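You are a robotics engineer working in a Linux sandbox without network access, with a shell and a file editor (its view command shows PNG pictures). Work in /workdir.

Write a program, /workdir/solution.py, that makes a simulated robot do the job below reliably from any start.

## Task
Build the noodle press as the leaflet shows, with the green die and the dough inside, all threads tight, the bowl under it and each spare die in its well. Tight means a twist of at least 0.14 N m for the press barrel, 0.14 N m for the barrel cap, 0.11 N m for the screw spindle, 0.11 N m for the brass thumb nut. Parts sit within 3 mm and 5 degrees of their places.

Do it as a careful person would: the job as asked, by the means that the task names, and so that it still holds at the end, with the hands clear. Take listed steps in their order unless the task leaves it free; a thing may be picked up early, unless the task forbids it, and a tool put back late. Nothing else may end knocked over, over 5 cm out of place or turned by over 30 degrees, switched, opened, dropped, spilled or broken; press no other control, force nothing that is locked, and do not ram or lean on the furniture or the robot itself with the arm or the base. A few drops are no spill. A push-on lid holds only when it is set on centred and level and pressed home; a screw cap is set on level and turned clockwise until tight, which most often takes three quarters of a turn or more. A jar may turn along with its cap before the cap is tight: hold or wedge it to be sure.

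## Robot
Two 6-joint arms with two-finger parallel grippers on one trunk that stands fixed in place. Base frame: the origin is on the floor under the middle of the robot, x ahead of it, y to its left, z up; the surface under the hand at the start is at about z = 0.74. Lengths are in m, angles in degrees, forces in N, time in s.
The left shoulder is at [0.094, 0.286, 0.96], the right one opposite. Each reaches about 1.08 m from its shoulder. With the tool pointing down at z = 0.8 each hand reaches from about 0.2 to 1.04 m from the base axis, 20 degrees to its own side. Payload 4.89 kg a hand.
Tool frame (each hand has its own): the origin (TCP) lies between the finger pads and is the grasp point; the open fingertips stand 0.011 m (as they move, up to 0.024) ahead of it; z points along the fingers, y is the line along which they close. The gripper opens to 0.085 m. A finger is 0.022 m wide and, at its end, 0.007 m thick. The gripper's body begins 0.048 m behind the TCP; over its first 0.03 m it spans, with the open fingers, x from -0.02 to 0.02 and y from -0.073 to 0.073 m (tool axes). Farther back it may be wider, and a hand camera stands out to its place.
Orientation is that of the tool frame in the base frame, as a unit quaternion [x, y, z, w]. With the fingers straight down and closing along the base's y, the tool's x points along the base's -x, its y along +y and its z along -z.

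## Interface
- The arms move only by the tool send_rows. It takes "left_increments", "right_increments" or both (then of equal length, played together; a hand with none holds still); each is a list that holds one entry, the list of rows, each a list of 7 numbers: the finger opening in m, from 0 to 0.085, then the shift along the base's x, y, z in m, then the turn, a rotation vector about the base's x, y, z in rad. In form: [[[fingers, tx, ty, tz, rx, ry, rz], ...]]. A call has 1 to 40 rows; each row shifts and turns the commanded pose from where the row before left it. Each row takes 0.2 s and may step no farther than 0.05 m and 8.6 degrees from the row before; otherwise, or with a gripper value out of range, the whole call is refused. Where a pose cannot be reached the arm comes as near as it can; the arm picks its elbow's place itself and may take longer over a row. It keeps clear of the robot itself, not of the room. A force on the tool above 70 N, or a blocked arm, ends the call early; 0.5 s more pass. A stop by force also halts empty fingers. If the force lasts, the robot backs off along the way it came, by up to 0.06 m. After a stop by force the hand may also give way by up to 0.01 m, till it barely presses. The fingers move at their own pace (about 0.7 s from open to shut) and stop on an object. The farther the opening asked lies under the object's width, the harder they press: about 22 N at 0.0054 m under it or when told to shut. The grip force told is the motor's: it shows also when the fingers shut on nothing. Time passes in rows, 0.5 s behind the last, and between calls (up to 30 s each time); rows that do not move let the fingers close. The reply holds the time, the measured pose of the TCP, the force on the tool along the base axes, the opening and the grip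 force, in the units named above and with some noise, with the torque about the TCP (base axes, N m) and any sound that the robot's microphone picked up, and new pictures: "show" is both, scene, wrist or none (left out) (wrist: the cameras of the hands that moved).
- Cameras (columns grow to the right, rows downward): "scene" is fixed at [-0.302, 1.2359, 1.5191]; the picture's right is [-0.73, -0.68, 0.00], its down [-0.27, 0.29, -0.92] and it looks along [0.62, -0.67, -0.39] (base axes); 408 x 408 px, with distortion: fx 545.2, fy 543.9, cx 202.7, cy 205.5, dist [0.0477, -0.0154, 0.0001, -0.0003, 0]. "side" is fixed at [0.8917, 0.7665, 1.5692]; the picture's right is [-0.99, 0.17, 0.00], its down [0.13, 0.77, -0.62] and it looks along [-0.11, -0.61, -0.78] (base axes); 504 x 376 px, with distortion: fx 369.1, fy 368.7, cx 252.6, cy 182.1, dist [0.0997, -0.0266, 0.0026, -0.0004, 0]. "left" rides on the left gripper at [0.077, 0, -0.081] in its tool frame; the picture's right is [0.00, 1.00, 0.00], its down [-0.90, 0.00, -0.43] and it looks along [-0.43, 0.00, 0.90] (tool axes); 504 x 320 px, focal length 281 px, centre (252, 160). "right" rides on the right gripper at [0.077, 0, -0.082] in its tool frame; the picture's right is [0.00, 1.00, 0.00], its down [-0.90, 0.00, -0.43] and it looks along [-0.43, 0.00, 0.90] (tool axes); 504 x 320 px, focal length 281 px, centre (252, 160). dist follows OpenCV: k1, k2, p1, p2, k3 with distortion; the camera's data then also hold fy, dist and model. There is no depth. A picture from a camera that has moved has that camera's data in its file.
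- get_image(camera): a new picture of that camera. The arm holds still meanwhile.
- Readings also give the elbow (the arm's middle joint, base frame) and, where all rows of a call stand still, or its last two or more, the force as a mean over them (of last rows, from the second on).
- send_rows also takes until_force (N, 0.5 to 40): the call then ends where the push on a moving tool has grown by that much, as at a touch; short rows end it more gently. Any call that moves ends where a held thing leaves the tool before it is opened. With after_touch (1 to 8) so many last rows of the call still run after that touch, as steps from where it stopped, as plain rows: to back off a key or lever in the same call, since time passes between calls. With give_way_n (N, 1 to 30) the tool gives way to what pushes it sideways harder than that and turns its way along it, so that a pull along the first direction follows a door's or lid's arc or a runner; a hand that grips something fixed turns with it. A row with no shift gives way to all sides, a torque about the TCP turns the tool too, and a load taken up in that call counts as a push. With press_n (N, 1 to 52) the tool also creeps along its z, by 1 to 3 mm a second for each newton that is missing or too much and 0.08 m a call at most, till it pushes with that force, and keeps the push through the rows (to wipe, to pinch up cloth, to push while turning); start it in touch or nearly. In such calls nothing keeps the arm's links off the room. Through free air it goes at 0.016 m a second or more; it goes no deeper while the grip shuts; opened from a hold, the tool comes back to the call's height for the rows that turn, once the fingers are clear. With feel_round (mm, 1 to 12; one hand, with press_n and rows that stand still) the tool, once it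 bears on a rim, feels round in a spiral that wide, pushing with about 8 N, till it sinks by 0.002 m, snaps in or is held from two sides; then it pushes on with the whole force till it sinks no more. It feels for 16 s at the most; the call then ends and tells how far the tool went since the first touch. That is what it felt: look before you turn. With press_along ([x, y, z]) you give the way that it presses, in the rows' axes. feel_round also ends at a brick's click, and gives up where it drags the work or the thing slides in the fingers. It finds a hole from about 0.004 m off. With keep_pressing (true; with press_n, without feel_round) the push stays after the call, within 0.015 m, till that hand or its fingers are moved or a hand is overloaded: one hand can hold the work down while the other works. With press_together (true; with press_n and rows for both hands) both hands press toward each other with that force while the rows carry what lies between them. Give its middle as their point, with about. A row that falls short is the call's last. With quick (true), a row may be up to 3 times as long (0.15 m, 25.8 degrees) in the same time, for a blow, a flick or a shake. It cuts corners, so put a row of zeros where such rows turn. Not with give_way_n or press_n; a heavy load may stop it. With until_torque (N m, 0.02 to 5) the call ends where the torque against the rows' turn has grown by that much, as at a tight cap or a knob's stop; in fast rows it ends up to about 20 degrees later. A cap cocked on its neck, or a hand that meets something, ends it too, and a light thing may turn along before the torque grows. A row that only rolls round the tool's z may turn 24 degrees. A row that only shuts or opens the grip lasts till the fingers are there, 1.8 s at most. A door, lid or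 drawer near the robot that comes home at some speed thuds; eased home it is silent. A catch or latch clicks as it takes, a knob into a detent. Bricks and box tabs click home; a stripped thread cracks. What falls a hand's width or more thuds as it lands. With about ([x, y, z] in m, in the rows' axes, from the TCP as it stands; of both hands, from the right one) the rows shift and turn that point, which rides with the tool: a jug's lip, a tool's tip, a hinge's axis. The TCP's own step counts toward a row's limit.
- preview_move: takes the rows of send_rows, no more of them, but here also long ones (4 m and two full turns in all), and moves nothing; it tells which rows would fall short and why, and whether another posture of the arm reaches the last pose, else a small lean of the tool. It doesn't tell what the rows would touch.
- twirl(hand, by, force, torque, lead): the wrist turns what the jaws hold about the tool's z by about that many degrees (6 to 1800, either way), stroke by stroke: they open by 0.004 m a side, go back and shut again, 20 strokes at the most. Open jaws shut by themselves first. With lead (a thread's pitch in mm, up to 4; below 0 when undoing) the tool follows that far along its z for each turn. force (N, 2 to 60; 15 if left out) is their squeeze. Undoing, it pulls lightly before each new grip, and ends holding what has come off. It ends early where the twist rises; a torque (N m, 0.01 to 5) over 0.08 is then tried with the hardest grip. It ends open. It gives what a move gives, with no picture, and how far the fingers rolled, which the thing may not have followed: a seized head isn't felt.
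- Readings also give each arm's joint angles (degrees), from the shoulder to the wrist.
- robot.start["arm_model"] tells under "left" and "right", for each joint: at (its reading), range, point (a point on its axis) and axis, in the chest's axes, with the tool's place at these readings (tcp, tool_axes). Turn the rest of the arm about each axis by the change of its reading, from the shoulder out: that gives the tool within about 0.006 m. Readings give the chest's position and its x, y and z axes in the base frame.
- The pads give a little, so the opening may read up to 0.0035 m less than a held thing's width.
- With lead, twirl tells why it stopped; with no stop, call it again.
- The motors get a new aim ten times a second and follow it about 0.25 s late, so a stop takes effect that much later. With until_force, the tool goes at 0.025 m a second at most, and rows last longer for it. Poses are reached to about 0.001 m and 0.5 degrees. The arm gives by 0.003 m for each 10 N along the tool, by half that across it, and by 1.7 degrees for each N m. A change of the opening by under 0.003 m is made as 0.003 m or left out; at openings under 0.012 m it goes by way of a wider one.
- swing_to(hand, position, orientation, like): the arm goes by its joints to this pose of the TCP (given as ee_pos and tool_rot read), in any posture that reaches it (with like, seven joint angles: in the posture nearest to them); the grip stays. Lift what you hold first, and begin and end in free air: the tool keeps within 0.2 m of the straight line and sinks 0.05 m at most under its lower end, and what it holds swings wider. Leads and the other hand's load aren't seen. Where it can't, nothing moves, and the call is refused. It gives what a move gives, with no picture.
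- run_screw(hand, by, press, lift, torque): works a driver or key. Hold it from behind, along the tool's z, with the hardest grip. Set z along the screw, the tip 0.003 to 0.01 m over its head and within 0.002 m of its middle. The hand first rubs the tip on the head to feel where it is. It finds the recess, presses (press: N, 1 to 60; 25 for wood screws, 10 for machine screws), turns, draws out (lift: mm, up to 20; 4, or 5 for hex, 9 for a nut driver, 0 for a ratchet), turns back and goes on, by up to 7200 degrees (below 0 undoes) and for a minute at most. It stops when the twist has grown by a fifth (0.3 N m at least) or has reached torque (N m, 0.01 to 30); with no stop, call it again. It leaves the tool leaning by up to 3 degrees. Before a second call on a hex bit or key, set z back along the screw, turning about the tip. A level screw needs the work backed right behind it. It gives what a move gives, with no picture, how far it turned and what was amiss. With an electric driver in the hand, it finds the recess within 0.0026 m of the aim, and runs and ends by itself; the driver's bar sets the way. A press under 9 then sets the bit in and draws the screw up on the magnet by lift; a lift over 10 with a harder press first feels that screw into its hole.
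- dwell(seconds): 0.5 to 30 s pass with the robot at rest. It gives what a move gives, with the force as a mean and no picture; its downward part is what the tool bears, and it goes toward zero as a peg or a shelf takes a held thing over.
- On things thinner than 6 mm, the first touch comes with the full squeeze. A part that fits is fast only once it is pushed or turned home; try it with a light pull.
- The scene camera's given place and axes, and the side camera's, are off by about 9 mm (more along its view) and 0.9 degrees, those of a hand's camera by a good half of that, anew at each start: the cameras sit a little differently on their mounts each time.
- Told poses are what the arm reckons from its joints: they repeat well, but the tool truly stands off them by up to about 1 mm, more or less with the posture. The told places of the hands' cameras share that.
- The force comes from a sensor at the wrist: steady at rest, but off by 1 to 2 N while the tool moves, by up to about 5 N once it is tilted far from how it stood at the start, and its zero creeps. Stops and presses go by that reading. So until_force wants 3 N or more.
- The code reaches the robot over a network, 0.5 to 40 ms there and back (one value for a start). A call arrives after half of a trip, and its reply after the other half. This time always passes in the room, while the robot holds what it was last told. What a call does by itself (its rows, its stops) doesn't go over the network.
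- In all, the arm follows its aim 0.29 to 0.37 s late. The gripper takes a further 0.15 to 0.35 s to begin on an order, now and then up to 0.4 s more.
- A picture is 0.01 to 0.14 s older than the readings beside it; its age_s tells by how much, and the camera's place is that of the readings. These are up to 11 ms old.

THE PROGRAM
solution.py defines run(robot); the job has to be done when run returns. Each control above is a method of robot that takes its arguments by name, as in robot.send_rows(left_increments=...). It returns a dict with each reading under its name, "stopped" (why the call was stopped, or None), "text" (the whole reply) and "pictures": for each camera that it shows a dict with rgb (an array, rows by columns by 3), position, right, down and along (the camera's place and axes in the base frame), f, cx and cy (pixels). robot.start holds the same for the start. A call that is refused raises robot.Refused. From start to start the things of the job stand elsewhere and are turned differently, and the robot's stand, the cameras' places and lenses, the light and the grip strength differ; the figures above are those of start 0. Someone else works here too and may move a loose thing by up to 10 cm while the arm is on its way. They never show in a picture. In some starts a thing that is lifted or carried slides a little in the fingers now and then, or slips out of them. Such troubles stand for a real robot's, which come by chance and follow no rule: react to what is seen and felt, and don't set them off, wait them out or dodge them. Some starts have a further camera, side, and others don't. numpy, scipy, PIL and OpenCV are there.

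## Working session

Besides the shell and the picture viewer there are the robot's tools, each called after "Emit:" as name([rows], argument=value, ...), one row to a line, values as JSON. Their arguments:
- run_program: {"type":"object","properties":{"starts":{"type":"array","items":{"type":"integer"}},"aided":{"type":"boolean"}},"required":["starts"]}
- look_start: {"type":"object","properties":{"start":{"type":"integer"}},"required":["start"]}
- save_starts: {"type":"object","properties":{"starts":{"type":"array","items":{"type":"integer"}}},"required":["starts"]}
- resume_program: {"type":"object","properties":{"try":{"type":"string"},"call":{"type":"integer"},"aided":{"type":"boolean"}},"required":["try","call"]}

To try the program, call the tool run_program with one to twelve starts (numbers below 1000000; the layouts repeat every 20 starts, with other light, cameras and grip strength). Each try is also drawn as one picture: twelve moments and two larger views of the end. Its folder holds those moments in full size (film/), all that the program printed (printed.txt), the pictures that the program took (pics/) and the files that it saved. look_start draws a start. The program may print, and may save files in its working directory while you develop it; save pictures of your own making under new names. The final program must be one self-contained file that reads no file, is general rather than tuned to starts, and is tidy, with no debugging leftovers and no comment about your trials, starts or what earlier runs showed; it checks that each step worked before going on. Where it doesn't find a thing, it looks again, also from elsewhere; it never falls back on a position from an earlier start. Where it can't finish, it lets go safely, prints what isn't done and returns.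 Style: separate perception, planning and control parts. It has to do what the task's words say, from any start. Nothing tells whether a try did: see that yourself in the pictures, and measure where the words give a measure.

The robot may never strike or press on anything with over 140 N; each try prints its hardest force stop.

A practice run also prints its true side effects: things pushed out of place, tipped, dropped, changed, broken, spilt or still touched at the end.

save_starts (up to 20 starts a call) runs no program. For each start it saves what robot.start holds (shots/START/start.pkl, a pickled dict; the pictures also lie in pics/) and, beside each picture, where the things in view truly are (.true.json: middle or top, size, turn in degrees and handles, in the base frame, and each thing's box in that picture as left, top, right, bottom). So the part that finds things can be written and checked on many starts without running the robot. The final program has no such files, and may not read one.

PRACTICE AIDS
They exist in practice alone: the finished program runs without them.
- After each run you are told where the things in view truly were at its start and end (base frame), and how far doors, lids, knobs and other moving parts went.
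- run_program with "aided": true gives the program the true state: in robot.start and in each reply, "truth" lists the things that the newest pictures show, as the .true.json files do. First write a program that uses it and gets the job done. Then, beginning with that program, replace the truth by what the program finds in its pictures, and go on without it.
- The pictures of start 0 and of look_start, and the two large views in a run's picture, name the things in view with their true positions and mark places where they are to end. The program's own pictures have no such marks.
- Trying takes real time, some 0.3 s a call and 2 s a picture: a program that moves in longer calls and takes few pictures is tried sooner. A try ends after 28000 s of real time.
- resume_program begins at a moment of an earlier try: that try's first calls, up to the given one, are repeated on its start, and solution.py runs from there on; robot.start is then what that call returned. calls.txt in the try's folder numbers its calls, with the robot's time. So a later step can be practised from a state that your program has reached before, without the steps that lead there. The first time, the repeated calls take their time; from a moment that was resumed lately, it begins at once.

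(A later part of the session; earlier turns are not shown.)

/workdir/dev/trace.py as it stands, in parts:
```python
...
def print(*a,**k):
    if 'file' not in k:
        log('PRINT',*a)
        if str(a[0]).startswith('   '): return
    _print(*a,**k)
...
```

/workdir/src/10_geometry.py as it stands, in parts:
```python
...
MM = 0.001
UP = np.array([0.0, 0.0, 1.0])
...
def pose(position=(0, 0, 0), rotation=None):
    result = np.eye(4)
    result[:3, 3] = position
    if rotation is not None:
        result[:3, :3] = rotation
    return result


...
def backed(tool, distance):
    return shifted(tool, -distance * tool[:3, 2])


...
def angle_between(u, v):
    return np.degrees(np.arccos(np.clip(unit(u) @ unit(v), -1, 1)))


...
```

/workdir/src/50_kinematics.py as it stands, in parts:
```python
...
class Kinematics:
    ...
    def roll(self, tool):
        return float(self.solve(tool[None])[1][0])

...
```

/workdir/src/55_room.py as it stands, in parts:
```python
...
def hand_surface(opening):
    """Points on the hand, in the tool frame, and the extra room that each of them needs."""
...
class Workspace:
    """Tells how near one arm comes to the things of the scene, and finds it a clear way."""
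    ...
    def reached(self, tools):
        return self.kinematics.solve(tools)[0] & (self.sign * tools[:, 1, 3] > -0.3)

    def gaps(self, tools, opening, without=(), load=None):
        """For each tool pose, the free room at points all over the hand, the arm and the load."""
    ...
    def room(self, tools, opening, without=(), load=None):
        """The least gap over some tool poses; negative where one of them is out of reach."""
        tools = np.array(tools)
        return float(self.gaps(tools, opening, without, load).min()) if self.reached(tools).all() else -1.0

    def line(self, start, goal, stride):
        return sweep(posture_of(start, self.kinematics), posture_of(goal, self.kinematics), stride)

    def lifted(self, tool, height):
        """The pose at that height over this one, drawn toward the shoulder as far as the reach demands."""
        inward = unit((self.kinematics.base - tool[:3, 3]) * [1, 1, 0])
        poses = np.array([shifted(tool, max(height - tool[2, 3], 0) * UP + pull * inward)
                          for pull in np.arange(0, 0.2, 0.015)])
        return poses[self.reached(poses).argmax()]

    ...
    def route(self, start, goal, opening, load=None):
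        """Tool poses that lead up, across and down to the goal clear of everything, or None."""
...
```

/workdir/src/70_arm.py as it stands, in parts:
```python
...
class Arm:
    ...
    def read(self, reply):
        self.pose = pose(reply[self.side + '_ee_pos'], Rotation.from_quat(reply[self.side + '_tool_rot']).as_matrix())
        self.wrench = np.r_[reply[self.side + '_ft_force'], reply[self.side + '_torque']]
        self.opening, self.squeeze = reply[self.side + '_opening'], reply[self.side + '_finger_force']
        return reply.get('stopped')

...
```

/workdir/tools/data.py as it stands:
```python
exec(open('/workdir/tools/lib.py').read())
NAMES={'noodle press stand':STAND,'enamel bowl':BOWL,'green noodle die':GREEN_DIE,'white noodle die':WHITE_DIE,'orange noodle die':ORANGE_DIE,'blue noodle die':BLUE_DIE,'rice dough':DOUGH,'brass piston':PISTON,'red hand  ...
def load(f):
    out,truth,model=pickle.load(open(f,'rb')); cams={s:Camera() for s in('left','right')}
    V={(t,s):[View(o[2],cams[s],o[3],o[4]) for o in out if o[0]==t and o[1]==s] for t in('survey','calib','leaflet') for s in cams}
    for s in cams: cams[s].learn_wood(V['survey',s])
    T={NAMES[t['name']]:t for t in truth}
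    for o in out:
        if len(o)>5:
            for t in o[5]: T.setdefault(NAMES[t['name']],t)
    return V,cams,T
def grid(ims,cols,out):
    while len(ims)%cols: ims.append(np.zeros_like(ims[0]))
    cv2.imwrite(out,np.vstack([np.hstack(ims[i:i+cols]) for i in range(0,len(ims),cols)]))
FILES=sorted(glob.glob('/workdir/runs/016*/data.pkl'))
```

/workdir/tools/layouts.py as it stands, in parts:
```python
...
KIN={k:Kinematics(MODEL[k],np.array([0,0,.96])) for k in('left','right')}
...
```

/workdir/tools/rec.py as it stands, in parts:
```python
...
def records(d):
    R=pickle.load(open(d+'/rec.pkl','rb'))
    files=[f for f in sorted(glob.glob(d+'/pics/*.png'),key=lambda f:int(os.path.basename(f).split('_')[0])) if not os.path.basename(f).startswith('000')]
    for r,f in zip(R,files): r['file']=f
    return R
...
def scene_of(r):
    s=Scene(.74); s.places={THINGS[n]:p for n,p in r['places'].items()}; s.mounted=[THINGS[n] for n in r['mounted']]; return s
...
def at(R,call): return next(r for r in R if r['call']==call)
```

```bash
cd /workdir && sed -n '/^\[242\]/p;/^\[243\]/p' runs/036_start189/log.txt | cut -c1-200; cat > /tmp/t.py <<'EOF'
import sys; sys.argv=['x']
exec(open('/workdir/tools/layouts.py').read()); exec(open('/workdir/tools/rec.py').read())
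R=records('/workdir/runs/036_start189'); r0=at(R,237); r1=at(R,246); sc=scene_of(r1); sp=Workspace('left',KIN['left'],sc)
start=pose(np.array([764.7,134.2,809.7])*MM,r0['tool'][:3,:3]); goal=r1['tool']
print(angle_between(start[:3,2],-UP),sp.room([start],.056),sp.room([goal],.056),sp.route(start,goal,.056) is not None, KIN['left'].roll(start),KIN['left'].roll(goal))
for back in(0,.01,.02,.04,.09):
    a=backed(start,back); tools=np.array(sp.line(a,sp.lifted(a,.95),.012)); print(back,sp.gaps(a[None],.056).min()*1e3,np.round(sp.gaps(tools,.056).min(1)*1e3,1),sp.reached(tools).all())
g=sp.gaps(start[None],.056)[0]; i=g.argmin(); print(i,len(g),hand_surface(.056)[0][i]*1e3 if i<len(hand_surface(.056)[0]) else 'arm')
EOF
python3 /tmp/t.py
```

```text
[242] send_rows left {} 5 [764.7 134.2  69.7] F [ 1.3 -0.4 -0.1] open 56.2 0.2 
[242]    miss [-0.7 -0.5  0.5] 0.4° n1
[242] PRINT Trouble: the left arm has no clear way
[242] >> recover  t=550
[243] send_rows left {'until_force': 7.0} 7 [769.1 137.9  74.4] F [ 1.2 -0.3 -0.2] open 56.2 0.0 
[243] >> do barrel t=552
51.859653431224686 0.006000000052154064 0.033064174745338695 False 22.41457706854444 -1.4298173145202178
0 6.000000052154064 [ 5.   2.8  1.2  1.8  5.5 16.  26.6 37.4 48.2 50.  50.  50.  50.  50. ] True
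0.01 8.750000037252903 [ 7.   3.8  2.5  4.1  9.5 19.8 29.7 40.2 50.  50.  50.  50.  50.  50. ] False
0.02 13.000000268220901 [11.5  8.2  9.5 11.4 15.6 23.9 33.2 42.7 50.  50.  50.  50.  50.  50. ] False
0.04 24.7500017285347 [22.9 21.9 23.5 25.7 30.5 37.7 45.6 50.  50.  50.  50.  50.  50. ] False
0.09 50.0 [50. 50. 50. 50. 50. 50. 50. 50. 50. 50. 50. 50. 50.] False
192 1088 [ 11.    -28.     19.785]
```

```bash
cd /workdir && wc -l src/*.py
```

```text
    14 src/00_header.py
   107 src/10_geometry.py
   171 src/20_shapes.py
   141 src/25_catalogue.py
   152 src/30_view.py
   220 src/35_fit.py
   223 src/40_search.py
    58 src/50_kinematics.py
   164 src/55_room.py
   241 src/60_plan.py
    63 src/65_leaflet.py
   210 src/70_arm.py
   220 src/75_lookout.py
   181 src/80_fitter.py
   130 src/85_fitting.py
    64 src/90_job.py
  2359 total
```

```bash
cd /workdir && cat src/55_room.py src/70_arm.py
```

```text
# ----------------------------------------------------------------------------
# Planning: the room round a hand, and routes through it
# ----------------------------------------------------------------------------
FAR = 0.05
HAND_BOXES = [((-20, -73, -78), (20, 73, -56)), ((-38, -38, -140), (38, 38, -80)),
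              ((30, -19, -118), (99, 19, -84)), ((-58, -22, -123), (-33, 22, -82))]
ARM_RADIUS = 0.06


@lru_cache(maxsize=None)
def hand_surface(opening):
    """Points on the hand, in the tool frame, and the extra room that each of them needs."""
    groups = []
    for index, (depth, outline) in enumerate(finger_pieces(opening)):
        spacing, extra = (4.0, 0.0) if index < 2 else (10.0, 2.0)
        corners = np.array(outline)
        border = np.vstack([np.linspace(a, b, int(np.linalg.norm(b - a) / spacing) + 1, endpoint=False)
                            for a, b in zip(corners, np.roll(corners, 1, axis=0))])
        points = [(x, side * y, z) for x in steps(depth, 1.9 * spacing) for y, z in border for side in (-1, 1)]
        groups.append((np.array(points), extra))
    for low, high in HAND_BOXES:
        points = lattice(*(np.linspace(a, b, int((b - a) / 18) + 2) for a, b in zip(low, high)))
        groups.append((points[(np.isclose(points, low) | np.isclose(points, high)).any(axis=1)], 4.0))
    return (np.vstack([points for points, _ in groups]) * MM,
            np.concatenate([np.full(len(points), extra) for points, extra in groups]) * MM)


@dataclass
class Load:
    """A thing between the fingers."""
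    thing: Thing
    in_hand: np.ndarray     # its pose in the tool frame
    origin: np.ndarray      # its pose before it was taken
    imprint: Imprint
    slid: bool = False
    refusals: int = 0       # how often putting it down has failed

    def surface(self):
        points = self.thing.shape.corners
        return apply(self.in_hand, points[::len(points) // 150 + 1])


def posture_of(tool, kinematics):
    """A tool pose as position, swing of the fingers from straight down, and yaw within the wrist's range."""
    swing = unit(np.cross(-UP, tool[:3, 2])) * np.radians(angle_between(-UP, tool[:3, 2]))
    yaw, outward = bearing(-Rotation.from_rotvec(-swing).apply(tool[:3, 0])), kinematics.outward(tool[:3, 3])
    return np.r_[tool[:3, 3], swing, outward + wrap(yaw - outward)]


def sweep(first, last, stride):
    """Tool poses from one posture to another, at most stride and 8 degrees apart, easing in and out."""
    change = last - first
    strides = max(np.linalg.norm(change[:3]) / stride, (np.degrees(np.linalg.norm(change[3:6])) + abs(change[6])) / 8)
    speeds = np.ones(int(strides) + 3 if strides > 0.3 else 1)
    speeds[[0, -1]] = 0.5
    postures = first + np.outer(np.cumsum(speeds) / speeds.sum(), change)
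    return [pose(p[:3], Rotation.from_rotvec(p[3:6]).as_matrix() @ tool_axes(p[6])) for p in postures]


class Workspace:
    """Tells how near one arm comes to the things of the scene, and finds it a clear way."""
    CEILING = 0.40

    def __init__(self, side, kinematics, scene):
        self.side, self.kinematics, self.scene = side, kinematics, scene
        self.sign = 1 if side == 'left' else -1

    def distances(self, points, without=()):
        """How far the points are from the table and the things, counted up to FAR beyond an arm's radius."""
        distances = np.minimum(points[..., 2] - self.scene.table, FAR + ARM_RADIUS)
        low, high = points.reshape(-1, 3).min(axis=0), points.reshape(-1, 3).max(axis=0)
        for thing, place in self.scene.places.items():
            middle, reach = thing.middle(place), thing.shape.radius + FAR + ARM_RADIUS
            if thing not in without and np.linalg.norm(np.clip(middle, low, high) - middle) < reach:
                near = np.linalg.norm(points - middle, axis=-1) < thing.shape.radius + distances
                distances[near] = np.minimum(distances[near], thing.shape.distance(apply(inverse(place), points[near])))
        return distances

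    def reached(self, tools):
        return self.kinematics.solve(tools)[0] & (self.sign * tools[:, 1, 3] > -0.3)

    def gaps(self, tools, opening, without=(), load=None):
        """For each tool pose, the free room at points all over the hand, the arm and the load."""
        points, extra = hand_surface(round(opening, 3))
        if load:
            carried = load.surface()
            points, extra = np.vstack([points, carried]), np.r_[extra, np.zeros(len(carried))]
            without = (*without, load.thing)
        joints = self.kinematics.solve(tools)[2]
        limbs = np.concatenate([joints[:, :-1] + f * np.diff(joints, axis=1) for f in np.linspace(0.2, 1, 5)], axis=1)
        cloud = np.concatenate([points @ tools[:, :3, :3].transpose(0, 2, 1) + tools[:, None, :3, 3], limbs], axis=1)
        return np.minimum(self.distances(cloud, without) - np.r_[extra, np.full(limbs.shape[1], ARM_RADIUS)], FAR)

    def room(self, tools, opening, without=(), load=None):
        """The least gap over some tool poses; negative where one of them is out of reach."""
        tools = np.array(tools)
        return float(self.gaps(tools, opening, without, load).min()) if self.reached(tools).all() else -1.0

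    def line(self, start, goal, stride):
        return sweep(posture_of(start, self.kinematics), posture_of(goal, self.kinematics), stride)

    def lifted(self, tool, height):
        """The pose at that height over this one, drawn toward the shoulder as far as the reach demands."""
        inward = unit((self.kinematics.base - tool[:3, 3]) * [1, 1, 0])
        poses = np.array([shifted(tool, max(height - tool[2, 3], 0) * UP + pull * inward)
                          for pull in np.arange(0, 0.2, 0.015)])
        return poses[self.reached(poses).argmax()]

    def cruising_height(self, start, goal, load):
        """The TCP's height at which the hand passes over all that stands near its way, but for the leaflet."""
        way = np.linspace(start[:2, 3], goal[:2, 3], 12)
        tops = [apply(place, thing.shape.corners)[:, 2].max() for thing, place in self.scene.places.items()
                if thing is not LEAFLET and not (load and thing is load.thing)
                and np.linalg.norm(way - thing.middle(place)[:2], axis=1).min() < thing.shape.radius + 0.15]
        hanging = [0.025] + [-(load.surface() @ tool[2, :3]).min() for tool in (start, goal) if load]
        return max([self.scene.table + 0.04, *tops]) + 0.025 + max(hanging)

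    def route(self, start, goal, opening, load=None):
        """Tool poses that lead up, across and down to the goal clear of everything, or None."""
        lowest = min(start[2, 3], goal[2, 3])
        cruise = max(self.cruising_height(start, goal, load), lowest)
        heights = [cruise, *np.arange(cruise + 0.03, self.scene.table + self.CEILING, 0.03),
                   *np.arange(cruise - 0.02, lowest - 0.02, -0.02)]
        for backs, margin, height in itertools.product(([0.0], [0.0, 0.04, 0.09]), (0.022, 0.012, 0.004), heights):
            up = self.ascent(start, height, backs, opening, load, margin)
            down = up and self.ascent(goal, height, backs, opening, load, margin)
            if down and self.passable(up[-1], down[-1], opening, load, margin):
                corners = up + down[::-1]
                return [tool for a, b in zip(corners, corners[1:]) if not np.allclose(a, b)
                        for tool in self.line(a, b, 0.03 if load else 0.045)]
        return None

    def ascent(self, tool, height, backs, opening, load, margin):
        """The corners of a clear way up to a height, which first backs off along the fingers if need be; or None."""
        needed = min(float(self.gaps(tool[None], opening, load=load).min()) - 2 * MM, margin)
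        for away in (backed(tool, distance) for distance in backs):
            corners = [tool, away, self.lifted(away, height)]
            if all(self.passable(a, b, opening, load, needed) for a, b in zip(corners, corners[1:])):
                return corners
        return None

    def passable(self, start, goal, opening, load, needed):
        """Whether the straight way is clear and, once the arm is well within its range, stays there."""
        if np.allclose(start, goal):
            return True
        tools = np.array([start, *self.line(start, goal, 0.012)])
        reached, rolls = self.reached(tools), self.kinematics.solve(tools)[1]
        return ((reached[:-1] <= reached[1:]).all() and np.abs(np.diff(rolls)).max() < 40
                and self.gaps(tools[1:], opening, load=load).min() >= needed)

    def hover(self, tool, opening):
        """The pose on the fingers' line of approach from which the camera has a good view of their goal."""
        poses = [backed(tool, distance) for distance in np.arange(0.02, 0.061, 0.005)]
        clear = list(itertools.takewhile(lambda p: self.room([p], opening) > 1.5 * MM, poses))
        return (clear or poses[:1])[-1]

    def vantages(self, point, distance, slant, yaw):
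        """Tool poses from which the camera looks down at a point, beginning at that distance, slant and yaw."""
        for farther, more in itertools.product((1, 1.4, 1.9), (0, 12, 25, -12, 38)):
            for turned in (0, 45, -45, 90, -90, 135, -135):
                axes = tool_axes(self.kinematics.outward(point) + wrap(yaw + turned), slant + more - 25.5)
                yield pose(point - axes @ (CAMERA_AT + farther * distance * CAMERA_ALONG), axes)


# ----------------------------------------------------------------------------
# Control: one arm and its hand
# ----------------------------------------------------------------------------
class Mishap(Exception):
    """A move or a check went wrong. The job looks again and tries anew."""


class Collision(Mishap):
    """An arm met something where the way should have been clear."""


class Arm:
    """Sends rows to one arm and keeps its commanded pose, which every row builds on."""
    ROWS_PER_CALL = 40
    ROW_DECIMALS = 4        # the robot rounds a row's numbers to this

    def __init__(self, robot, space):
        self.robot, self.space, self.side = robot, space, space.side
        self.camera = Camera()
        self.load, self.grip = None, None
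        self.read(robot.start)
        self.aim, self.jaws = self.pose.copy(), min(self.opening, FULLY_OPEN)
        self.free_wrench = self.wrench

    def read(self, reply):
        self.pose = pose(reply[self.side + '_ee_pos'], Rotation.from_quat(reply[self.side + '_tool_rot']).as_matrix())
        self.wrench = np.r_[reply[self.side + '_ft_force'], reply[self.side + '_torque']]
        self.opening, self.squeeze = reply[self.side + '_opening'], reply[self.side + '_finger_force']
        return reply.get('stopped')

    @property
    def felt(self):
        """The force and the torque on the tool, counted from when it last stood in free air."""
        return self.wrench - self.free_wrench

    def call(self, control, **arguments):
        try:
            return getattr(self.robot, control)(**arguments)
        except self.robot.Refused as refusal:
            raise Mishap(f'the robot refused: {refusal}') from refusal

    def picture(self):
        picture = self.call('get_image', camera=self.side)['pictures'][self.side]
        return View(picture, self.camera, self.pose, self.opening)

    def rows_to(self, poses):
        """The rows that lead through the poses, each with the commanded pose that it ends in."""
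        aim = self.aim
        for target in poses:
            shift, rotation = target[:3, 3] - aim[:3, 3], rotation_between(aim, target)
            count = int(max(np.linalg.norm(shift) / 0.049, np.linalg.norm(rotation) / np.radians(8.5))) + 1
            step = np.round(np.r_[shift, rotation] / count, self.ROW_DECIMALS)
            for _ in range(count):
                aim = pose(aim[:3, 3] + step[:3], twist(step)[:3, :3] @ aim[:3, :3])
                yield [float(self.jaws), *step.tolist()], aim

    def send(self, poses, **options):
        """Runs through the poses. Returns why the robot stopped early, or None."""
        plan = list(self.rows_to(poses))
        for first in range(0, len(plan), self.ROWS_PER_CALL):
            rows, aims = zip(*plan[first:first + self.ROWS_PER_CALL])
            stopped = self.read(self.call('send_rows', **{self.side + '_increments': [list(rows)]}, **options))
            self.aim = self.pose.copy() if stopped or 'press_n' in options else aims[-1]
            if stopped:
                return stopped
        return None

    def carry(self, poses, **options):
        """Like send, but minds the load. A soft one may lose touch for a moment and still be held."""
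        for _ in range(4):
            stopped = self.send(poses, **options)
            alarm = bool(stopped) and 'left the tool' in stopped
            if self.load and (alarm or not self.load.thing.soft) and not self.holds():
                raise Mishap(f'the {self.load.thing.name} left the fingers')
            if not alarm:
                return stopped
            poses = poses[int(np.argmin([np.linalg.norm((tool - self.pose) * [1, 1, 1, 5]) for tool in poses])):]
        raise Mishap(f'the {self.side} hand keeps losing touch')

    def is_shut_on(self, width):
        return abs(self.opening - width) < 2.4 * MM and self.squeeze > 3

    def holds(self):
        """Whether the fingers are on the load. Of a soft one only a picture tells that."""
        if self.load.thing.soft:
            return self.load.imprint.slide(self.picture()) is not None
        return self.is_shut_on(self.grip.width)

    def follow(self, poses, within=2 * MM):
        """Runs through free air and comes to rest at the last pose. What is missing then is made up for."""
        goal = poses[-1]
        for _ in range(3):
            stopped = self.carry([*poses, goal])
            self.aim, self.free_wrench, poses = self.pose.copy(), self.wrench, [goal]
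            if stopped or np.linalg.norm(self.wrench[:3]) > 12:
                raise Collision(f'the {self.side} arm met something')
            if separation(self.pose, goal) < within:
                return
        if separation(self.pose, goal) > 4 * MM:
            raise Mishap(f'the {self.side} arm fell short')

    def glide(self, goal, stride=0.015, within=2 * MM):
        self.follow(self.space.line(self.aim, goal, stride), within)

    def route_to(self, goal):
        opening = self.grip.width if self.load else max(self.opening, self.jaws)
        return self.space.route(self.aim, goal, opening, self.load)

    def can_stand_at(self, tool):
        """Whether the hand has ample room at this pose, and a way to get there."""
        return self.space.room([tool], self.opening, load=self.load) > 0.022 and self.route_to(tool) is not None

    def travel(self, goal):
        """Goes to the goal by a way that is clear of all known things. A load goes the last bit by feel."""
        route = self.route_to(goal)
        if route is None:
            raise Mishap(f'the {self.side} arm has no clear way')
        if self.load and len(route) > 2:
            self.follow(route[:-2], within=0.01)
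            if self.probe(route[-2:], 8.0):
                raise Collision(f'the {self.load.thing.name} met something on its way')
            route = []
        self.follow(route or [goal])

    def probe(self, poses, force):
        """Runs slowly through the poses until the tool touches something. Returns whether it did."""
        return self.carry(poses, until_force=force) is not None

    def feel_toward(self, goal, force=3.0, stride=1.5 * MM):
        return self.probe(self.space.line(self.aim, goal, stride), force)

    def lifts(self, height, force=7.0):
        """Pulls gently upward. Returns whether the tool came up; if it is held back, it lets up again."""
        start = self.pose
        held_back = self.feel_toward(raised(self.aim, height), force, height / 4)
        if not held_back and self.pose[2, 3] - start[2, 3] > height / 3:
            return True
        self.carry([start])
        return False

    def feel_round(self, force, millimetres):
        """Presses down and circles on a rim until the load sinks in."""
        self.carry([self.aim] * 3, press_n=force, feel_round=millimetres, press_along=[0, 0, -1])

    def press(self, force, degrees=0.0):
        """Presses down while turning, and gives way to the side as the last reading asks."""
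        sideways = np.clip(self.felt[:3] * [0.12, 0.12, 0], -0.6, 0.6) * MM
        goal = shifted(turned_about(self.aim, self.aim[:3, 3], turn('z', degrees)), sideways)
        self.carry([goal] * 4, press_n=force)

    def set_jaws(self, opening):
        self.jaws = min(opening, FULLY_OPEN)
        if self.send([self.aim] * 5):
            self.send([self.aim] * 5)

    def shut_on(self, thing, width):
        """Grips firmly or, a soft thing, only as hard as it takes to feel it. Returns whether it is there."""
        if not thing.soft:
            self.set_jaws(0.0)
            return self.is_shut_on(width)
        ajar = width + 2.1 * MM
        for depth in (1.2, 1.2, 1.7, 2.3, 3.0, 3.7):
            self.set_jaws(ajar)
            self.set_jaws(width - depth * MM)
            if np.mean([self.fresh_squeeze() for _ in range(5)]) > 0.4:
                return True
            ajar = self.jaws + 3.3 * MM
        return False

    def fresh_squeeze(self):
        self.send([self.aim])
        return self.squeeze

    def release(self, opening):
        self.load, self.grip = None, None
        self.set_jaws(opening)

    def twirl(self, degrees, pitch, **options):
        """Turns what is between the fingers. Returns how far they rolled and why they stopped."""
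        reply = self.call('twirl', hand=self.side, by=int(degrees), force=20, lead=float(np.sign(degrees) * pitch),
                          **options)
        stopped = self.read(reply)
        self.aim, self.jaws = self.pose.copy(), min(self.opening, FULLY_OPEN)
        return abs(reply['fingers rolled']), stopped or ''


class Arms:
    """Both arms. One of them is out over the table at a time; the other waits at its side."""

    def __init__(self, robot, scene):
        chest = np.array(robot.start['chest position'])
        self.both = [Arm(robot, Workspace(side, Kinematics(robot.start['arm_model'][side], chest), scene))
                     for side in ('left', 'right')]
        self.scene, self.out = scene, self.both[1]

    def park(self, arm):
        arm.travel(pose([0.35, 0.55 * arm.space.sign, self.scene.table + 0.3], tool_axes(0)))

    def use(self, space):
        """Hands over to the arm of that workspace."""
        if self.out.space is not space:
            self.park(self.out)
        self.out = next(arm for arm in self.both if arm.space is space)
        return self.out

    def in_turn(self):
        """Both arms, the one that is out first."""
        return sorted(self.both, key=lambda arm: arm is not self.out)
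```

```bash
cd /workdir && cat src/75_lookout.py src/80_fitter.py
```

```text
# ----------------------------------------------------------------------------
# Control: moving the cameras and keeping the scene up to date
# ----------------------------------------------------------------------------
class Lookout:
    FOUND = 0.40            # the score from which a search has found a thing
    CONFIRMED = 0.50        # the support from which a thing is where it was expected
    SEEN_HOME = 0.42        # the same for a part in its place, which the press half hides
    SURVEY = [(0.42, 0.12, None), (0.42, 0.44, None), (0.68, 0.44, None), (0.68, 0.13, None),
              (0.90, 0.12, 160), (0.90, 0.42, 160)]
    SURVEY_VARIATIONS = [(0.0, 0.41), (0.05, 0.41), (-0.03, 0.35), (0.09, 0.35), (0.02, 0.30)]     # offset, height
    ROUND_THE_STAND = [(135, -20, -0.05, 0.05), (135, 0, 0, 0), (45, 0, 0, 0), (0, 20, -0.08, 0.02),
                       (-45, 0, 0, 0), (-90, 0, -0.07, 0.06), (-135, 0, 0, 0)]

    def __init__(self, arms, scene):
        self.arms, self.scene = arms, scene
        self.variations = itertools.cycle(self.SURVEY_VARIATIONS)

    def views_from(self, arm, choices):
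        """One picture from each list of tool poses, taken at the first pose that the arm can get to."""
        self.arms.use(arm.space)
        views = []
        for tools in choices:
            tool = next(filter(arm.can_stand_at, tools), None)
            if tool is not None:
                arm.travel(tool)
                views.append(self.picture(arm))
        return views

    def picture(self, arm):
        if arm.load:
            self.scene.put(arm.load.thing, arm.pose @ arm.load.in_hand)
        return arm.picture()

    def survey(self):
        """Pictures of the whole table from above, each arm taking its own half, from other places each time."""
        (offset, height), views = next(self.variations), []
        for arm in self.arms.in_turn():
            choices, space = [], arm.space
            for x, y, back in self.SURVEY:
                eye = np.array([x - offset, (y - offset) * space.sign, self.scene.table + height])
                axes = (tool_axes(space.kinematics.outward(eye - [0.1, 0, 0]) + back * space.sign, -22) if back
                        else tool_axes(0, -15))
                choices.append([pose(eye + rise * UP - axes @ CAMERA_AT, axes)
                                for rise in np.arange(0, 0.48 - height, 0.03)])
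            views += self.views_from(arm, choices)
        return views

    def begin(self):
        """Finds the stand and the leaflet, calibrates both cameras on the stand, then finds the loose things."""
        scene, views = self.scene, []
        for arm in self.arms.both:
            arm.set_jaws(FULLY_OPEN)
        self.arms.use(self.arms.both[0].space)
        for _ in range(3):
            views += self.survey()
            for arm in self.arms.both:
                arm.camera.learn_wood([view for view in views if view.camera is arm.camera])
            scene.top = table_top(views, scene.table)
            if self.spot(views, STAND):
                break
        else:
            raise Mishap('the stand is nowhere to be seen')
        self.spot(views, LEAFLET)
        for arm in self.arms.in_turn():
            self.calibrate(arm)
        if LEAFLET in scene.places:
            scene.put(LEAFLET, locate(views, LEAFLET, scene.places[LEAFLET], scene, Leeway(0.012, 2.0)).place)
        for thing in LOOSE_THINGS:
            if not self.spot(views, thing, ('lying' if thing in LIE_AT_FIRST else 'upright',)):
                scene.lost[thing] = []

    def calibrate(self, arm):
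        kinematics = arm.space.kinematics
        for _ in range(4):
            over = self.scene.on_stand((-20, 0), 160)[:3, 3]
            spoke = (over - kinematics.base) * [1, 1, 0]
            over -= unit(spoke) * max(0.0, np.linalg.norm(spoke) - 0.85)
            views = self.views_from(arm, [[pose(over + out * unit(spoke) + rise * UP,
                                                tool_axes(kinematics.outward(over) + yaw * arm.space.sign, lean))]
                                          for yaw, lean, out, rise in self.ROUND_THE_STAND])
            place, supports = calibrate(arm.camera, views, self.scene)
            if len(supports) >= 4 and min(supports) > 0.55:
                self.scene.put(STAND, place)
                arm.camera.calibrated = True
                return
            arm.camera.mount = np.eye(4)
            self.scene.lose(STAND)
            self.find(STAND)
        raise Mishap(f'the {arm.side} camera could not be calibrated')

    def spot(self, views, thing, postures=None):
        """Searches the pictures for a thing on the table. Returns whether it was found."""
        if thing is LEAFLET:
            return self.enter(views, thing, find_leaflet(views, self.scene))
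        return self.enter(views, thing, max(search(views, thing, self.scene, postures or thing.postures)))

    def enter(self, views, thing, find):
        """Enters a find in the scene, if it is good enough. Returns whether it was."""
        if find.score < self.FOUND:
            return False
        on_table = raised(find.place, self.scene.table - find.place[2, 3])
        self.scene.put(thing, on_table if thing is STAND else find.place)
        if thing is SPINDLE and not is_tilted(find.place):
            self.scene.put(HOLDER, locate(views, HOLDER, on_table, self.scene, Leeway(1 * MM, 45)).place)
        return True

    def singles_out(self, views, thing, least, tried):
        """Looks closely at the untried places that the pictures suggest for a part, until it is found at one."""
        scene = self.scene
        if not thing.width or self.arms.out.load:
            return self.spot(views, thing)
        finds = [find for ground in (None, STAND) for find in search(views, thing, scene, thing.postures, ground)]
        for find in sorted(finds, reverse=True):
            if find.score > least and len(tried) < 8 and all(level_distance(find.place, old) > 0.015 for old in tried):
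                tried.append(find.place)
                middle, scene.places[thing] = thing.middle(find.place), find.place
                close = self.views_of(middle, 0.14 + 2.2 * thing.shape.radius, 30, (0, 120, -120))
                far, _ = best_views(views, [view.free for view in views], thing, scene.places.pop(thing), 1)
                if self.enter(far + close, thing, examine(far + close, thing, scene, middle)):
                    return True
        return False

    def face(self, point, distance, slant, yaw):
        """Brings a camera to look at a point. Returns its arm, or None where neither can."""
        for arm in self.arms.in_turn():
            tool = next(filter(arm.can_stand_at, arm.space.vantages(point, distance, slant, yaw)), None)
            if tool is not None:
                self.arms.use(arm.space).travel(tool)
                return arm
        return None

    def views_of(self, point, distance, slant, yaws):
        point = np.array([*point[:2], self.scene.table])
        return [self.picture(arm) for yaw in yaws if (arm := self.face(point, distance, slant, yaw))]

    def find(self, thing):
        """Looks for a lost thing: on the press if it was there, where else it has been, and then everywhere."""
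        scene, points, views, tried = self.scene, self.scene.lost[thing], [], []
        step = next((step for step in STEPS if step.thing not in scene.mounted), STEPS[-1])
        due = step.thing is thing
        was_there = due and any(level_distance(pose(point), step.place(scene)) < 0.02 for point in points)
        if was_there and self.finds_on_press(step):
            return True
        for yaw, point in itertools.product((0, 120), points):
            views += self.views_of(point, 0.36, 0, [yaw])
            if views and self.singles_out(views, thing, 0.25, tried):
                return True
        for _ in range(2):
            views += self.survey()
            for other in [other for other in scene.lost if other is not thing]:
                self.spot(views, other)
            if self.singles_out(views, thing, 0.1, tried):
                return True
        return (due and self.finds_on_press(step)) or self.spot(views, thing)

    def finds_on_press(self, step):
        """Looks whether a lost part is in its place or just short of it."""
        points = self.scene.lost[step.thing]
        self.scene.put(step.thing, step.place(self.scene))
        if self.sees_home(step) or step.thing not in self.scene.lost:
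            return True
        self.scene.lost[step.thing] = points
        return False

    def find_lost(self, *needed):
        """Finds all that has gone astray. A thing that is not needed is given up after one search."""
        for thing in set(needed) - set(self.scene.places):
            self.scene.lost.setdefault(thing, [])
        while self.scene.lost:
            thing = STAND if STAND in self.scene.lost else next(iter(self.scene.lost))
            if not self.find(thing):
                if thing is STAND or thing in needed:
                    self.scene.lose(STAND)      # it may have moved, with the thing on it
                    raise Mishap(f'the {thing.name} is nowhere to be seen')
                del self.scene.lost[thing]

    def look(self, arm, target=None, doubtful=None):
        """Takes a picture, measures the target in it, and notes which of the things in view have gone."""
        scene, view = self.scene, self.picture(arm)
        for thing, place in list(scene.places.items()):
            if thing in (*scene.mounted, *scene.lost, doubtful, arm.load and arm.load.thing):
                continue
            if thing is target or self.in_plain_view(view, thing, place):
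                sighting = locate([view], thing, place, scene, resting_leeway(thing, place, 6 * MM))
                if sighting.support < (self.CONFIRMED if thing is target else 0.8 * self.CONFIRMED):
                    scene.lose(thing)
                elif thing is target:
                    scene.put(thing, sighting.place)
        return view

    def in_plain_view(self, view, thing, place):
        ray = thing.middle(place) - view.eye
        return (np.linalg.norm(ray) < 0.4 and angle_between(ray, -UP) < 55
                and Outline(view, thing, place, self.scene).seen > (0.45 if thing is STAND else 0.7))

    def sees_home(self, step):
        """Measures from up to three sides whether a part is in its place. If not, notes where it is instead."""
        scene, thing = self.scene, step.thing
        best = Sighting(None, 0.0, 0.0)
        for yaw in (None, 0, 120, -120):
            arm = self.arms.out if yaw is None else self.face(thing.middle(step.place(scene)), 0.19, 20, yaw)
            view = arm and self.look(arm, STAND, thing)
            if STAND in scene.lost:
                self.find_lost()
            elif view:
                home = step.place(scene)
                sighting = locate([view], thing, home, scene, step.leeway)
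                if colour_fill(view, thing, sighting.place, scene) < 0.15:      # an empty well has a die's edges
                    continue
                if sighting.support > self.SEEN_HOME and sighting.seen > 0.2 and step.accepts(home, sighting.place):
                    scene.put(thing, pose(home[:3, 3], sighting.place[:3, :3]))
                    return True
                best = max(best, sighting, key=lambda s: s.support * min(s.seen, 0.4))
        if best.support > self.CONFIRMED:
            scene.put(thing, best.place)
        else:
            scene.lose(thing)
        return False


# ----------------------------------------------------------------------------
# Control: taking parts, carrying them and putting them down
# ----------------------------------------------------------------------------
class Carrier:
    def __init__(self, arms, scene, planner, lookout):
        self.arms, self.scene, self.planner, self.lookout = arms, scene, planner, lookout

    def approach(self, thing, berths):
        """Hovers over the thing until it is seen where the plan has it. Returns the leg, or None if there is none."""
        for _ in range(5):
            self.lookout.find_lost(thing, *[HOLDER] * (thing is SPINDLE))
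            leg, expected = self.planner.next_leg(thing, berths), self.scene.places[thing]
            if leg is None:
                return None
            arm = self.arms.use(leg.pick.space)
            arm.jaws = leg.pick.grip.ajar
            arm.travel(arm.space.hover(leg.pick.tool(expected), arm.jaws))
            self.lookout.look(arm, thing)
            if not self.scene.lost and level_distance(expected, self.scene.places[thing]) < 3.5 * MM:
                return leg
        raise Mishap(f'the {thing.name} is not where it seems to be')

    def reach_for(self, thing, leg):
        """Brings the open fingers from their hover to the thing. Returns the tool's pose for the grip."""
        arm, tool = self.arms.out, leg.pick.tool(self.scene.places[thing])
        arm.glide(backed(tool, min(0.03, np.linalg.norm(arm.aim[:3, 3] - tool[:3, 3]))), within=1 * MM)
        if arm.feel_toward(tool, force=5.0, stride=4 * MM):
            raise self.miss(thing, f'the fingers met something on their way to the {thing.name}')
        return tool

    def miss(self, thing, reason):
        """Draws back from a thing that is not as it was seen, so that it is looked for anew. Returns the mishap."""
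        self.draw_back()
        self.scene.lose(thing)
        return Mishap(reason)

    def take(self, thing, leg, pitch=0.0):
        """Grips the thing and lifts it a little. Given a pitch, it first undoes the thread on which the thing sits."""
        arm, grip, place, tool = self.arms.out, leg.pick.grip, self.scene.places[thing], self.reach_for(thing, leg)
        in_hand = shifted(inverse(grip.tool), (inverse(arm.pose) @ tool)[:3, 3] * [1, 0, 1])
        for _ in range(3 if pitch else 0):
            if 'off' in arm.twirl(-1080, pitch)[1]:
                break
        if not arm.shut_on(thing, grip.width):
            arm.set_jaws(grip.ajar)
            raise self.miss(thing, f'the fingers missed the {thing.name}')
        imprint = Imprint(self.lookout.picture(arm), thing, arm.pose @ in_hand)
        arm.load, arm.grip = Load(thing, in_hand, place, imprint), grip
        if not arm.lifts(0.02):
            self.let_go(place)
            raise Mishap(f'the {thing.name} is stuck')

    def check_hold(self, view, berth):
        """Compares the load with its imprint. One that has slid is fit only for being put down."""
        load = self.arms.out.load
        slide = load.imprint.slide(view)
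        if slide is None and load.thing.soft:
            raise Mishap(f'the {load.thing.name} left the fingers')
        if not load.slid and (slide is None or slide >= (6 if load.thing.soft else 3)):
            load.slid = True
            if berth.support:
                raise Mishap(f'the {load.thing.name} slid in the fingers')

    def hover_over(self, berth):
        """Brings the load, by sight, to where the berth's way begins. Returns the tool's poses along that way."""
        arm = self.arms.out
        for _ in range(6):
            self.lookout.find_lost(berth.support or STAND)
            load, way = self.arms.use(arm.space).load, berth.poses(self.scene)
            stance = self.planner.stance(arm.space, load.thing, arm.grip, way, load.in_hand, arm.aim)
            if stance is None or not self.planner.admits(berth, load.thing):
                raise Mishap(f'the {load.thing.name} cannot be brought in as it is held')
            goal = stance.tool(way[0], load.in_hand)
            if separation(goal, arm.aim) < 0.01:
                arm.glide(goal)
            else:
                arm.travel(goal)
            self.check_hold(self.lookout.look(arm, berth.support), berth)
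            if not self.scene.lost:
                tools = [stance.tool(place, load.in_hand) for place in berth.poses(self.scene)]
                if separation(tools[0], goal) < 2.5 * MM:
                    arm.glide(tools[0], within=0.8 * MM)
                    return tools
        raise Mishap(f'the {arm.load.thing.name} could not be lined up')

    def let_go(self, place):
        """Opens the fingers, enters the part at this place and draws back."""
        arm = self.arms.out
        self.scene.put(arm.load.thing, place)
        arm.release(arm.grip.ajar)
        self.draw_back()

    def draw_back(self):
        arm = self.arms.out
        arm.glide(arm.space.hover(arm.aim, arm.jaws))

    def put_down(self, berth):
        """Puts the load on the table or into the holder."""
        arm = self.arms.out
        arm.load.refusals += 1
        load, tool = arm.load, self.hover_over(berth)[-1]
        lowest = tool[2, 3] - (0.01 if load.slid else 0.0 if load.thing.soft else 3 * MM)
        arm.feel_toward(raised(tool, lowest - tool[2, 3]))
        if berth.support and arm.pose[2, 3] > tool[2, 3] + 0.015:
            arm.feel_round(5, 4)
            arm.feel_toward(raised(arm.aim, lowest - arm.aim[2, 3]))
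        if arm.pose[2, 3] > tool[2, 3] + (0.015 if load.slid else 5 * MM):
            raise Mishap(f'the {load.thing.name} met something before it was down')
        self.let_go(shifted(berth.poses(self.scene)[-1], (arm.pose - tool)[:3, 3] * [1, 1, 0]))

    def make_room(self, thing, berths):
        """Takes away the part that most crowds the thing or its way in."""
        other, stops = self.planner.clearing(thing, berths) or (None, None)
        leg = stops and self.approach(other, stops)
        if not leg:
            raise Mishap(f'there is no way to bring the {thing.name} to its place')
        self.take(other, leg)
        self.put_down(leg.berth)

    def draw_stand_near(self):
        """Slides the stand by its bridge toward the robot, if the top of the press would be out of reach."""
        berth = self.planner.nearer_stand()
        leg = berth and self.approach(STAND, [berth])
        if leg and leg.berth is berth:
            arm, tool = self.arms.out, self.reach_for(STAND, leg)
            arm.set_jaws(0.0)
            arm.feel_toward(leg.pick.tool(berth.way[-1]), force=20.0, stride=2 * MM)
            arm.set_jaws(leg.pick.grip.ajar)
            self.scene.put(STAND, shifted(self.scene.places[STAND], (arm.pose - tool)[:3, 3] * [1, 1, 0]))
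            self.draw_back()
            self.lookout.look(arm, STAND)

    def fetch(self, step):
        """Carries a part, by as many legs as it needs, to over its place. Returns the tool's poses on the way in."""
        for _ in range(6):
            leg = self.approach(step.thing, step.berths)
            if leg is None:
                self.make_room(step.thing, step.berths)
                continue
            self.take(step.thing, leg, step.pitch * step.is_near_home(self.scene))
            if leg.berth in step.berths:
                return self.hover_over(leg.berth)
            self.put_down(leg.berth)
        raise Mishap(f'the {step.thing.name} does not get to its place')

    def free_hands(self):
        """Puts down what a hand still holds. What is stuck where it is stays there."""
        for arm in self.arms.in_turn():
            if arm.load and arm.space.room([arm.aim], arm.opening, load=arm.load) < 8 * MM and not arm.lifts(0.02):
                self.lay_down()
            if arm.load:
                self.lookout.find_lost()
                self.arms.use(arm.space)
                stop = self.planner.stop_for(arm.space, arm.load, arm.grip, arm.pose[:3, 3])
                if stop is None:
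                    raise Mishap(f'there is no place to put the {arm.load.thing.name} down')
                self.put_down(stop)

    def recover(self, mishap):
        """Notes a part that has left the fingers, draws an empty hand out, and doubts the stand after a collision."""
        for arm in self.arms.both:
            if arm.load and not arm.holds():
                self.scene.put(arm.load.thing, arm.pose @ arm.load.in_hand)
                self.scene.lose(arm.load.thing, arm.load.origin[:3, 3])
                arm.release(arm.grip.ajar)
        if isinstance(mishap, Collision) and STAND in self.scene.places:
            self.scene.lose(STAND)
        arm = self.arms.out
        if not arm.load and (isinstance(mishap, Collision) or arm.space.room([arm.aim], arm.opening) < 8 * MM):
            arm.feel_toward(arm.space.hover(arm.aim, arm.jaws), force=7.0, stride=5 * MM)

    def lay_down(self):
        """Lowers what a hand still holds until it rests on whatever is under it, and lets go."""
        for arm in self.arms.in_turn():
            if arm.load:
                self.arms.out = arm
                lowest = apply(arm.pose, arm.load.surface())[:, 2].min()
                arm.feel_toward(raised(arm.aim, self.scene.table - lowest), stride=4 * MM)
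                self.let_go(arm.pose @ arm.load.in_hand)
```

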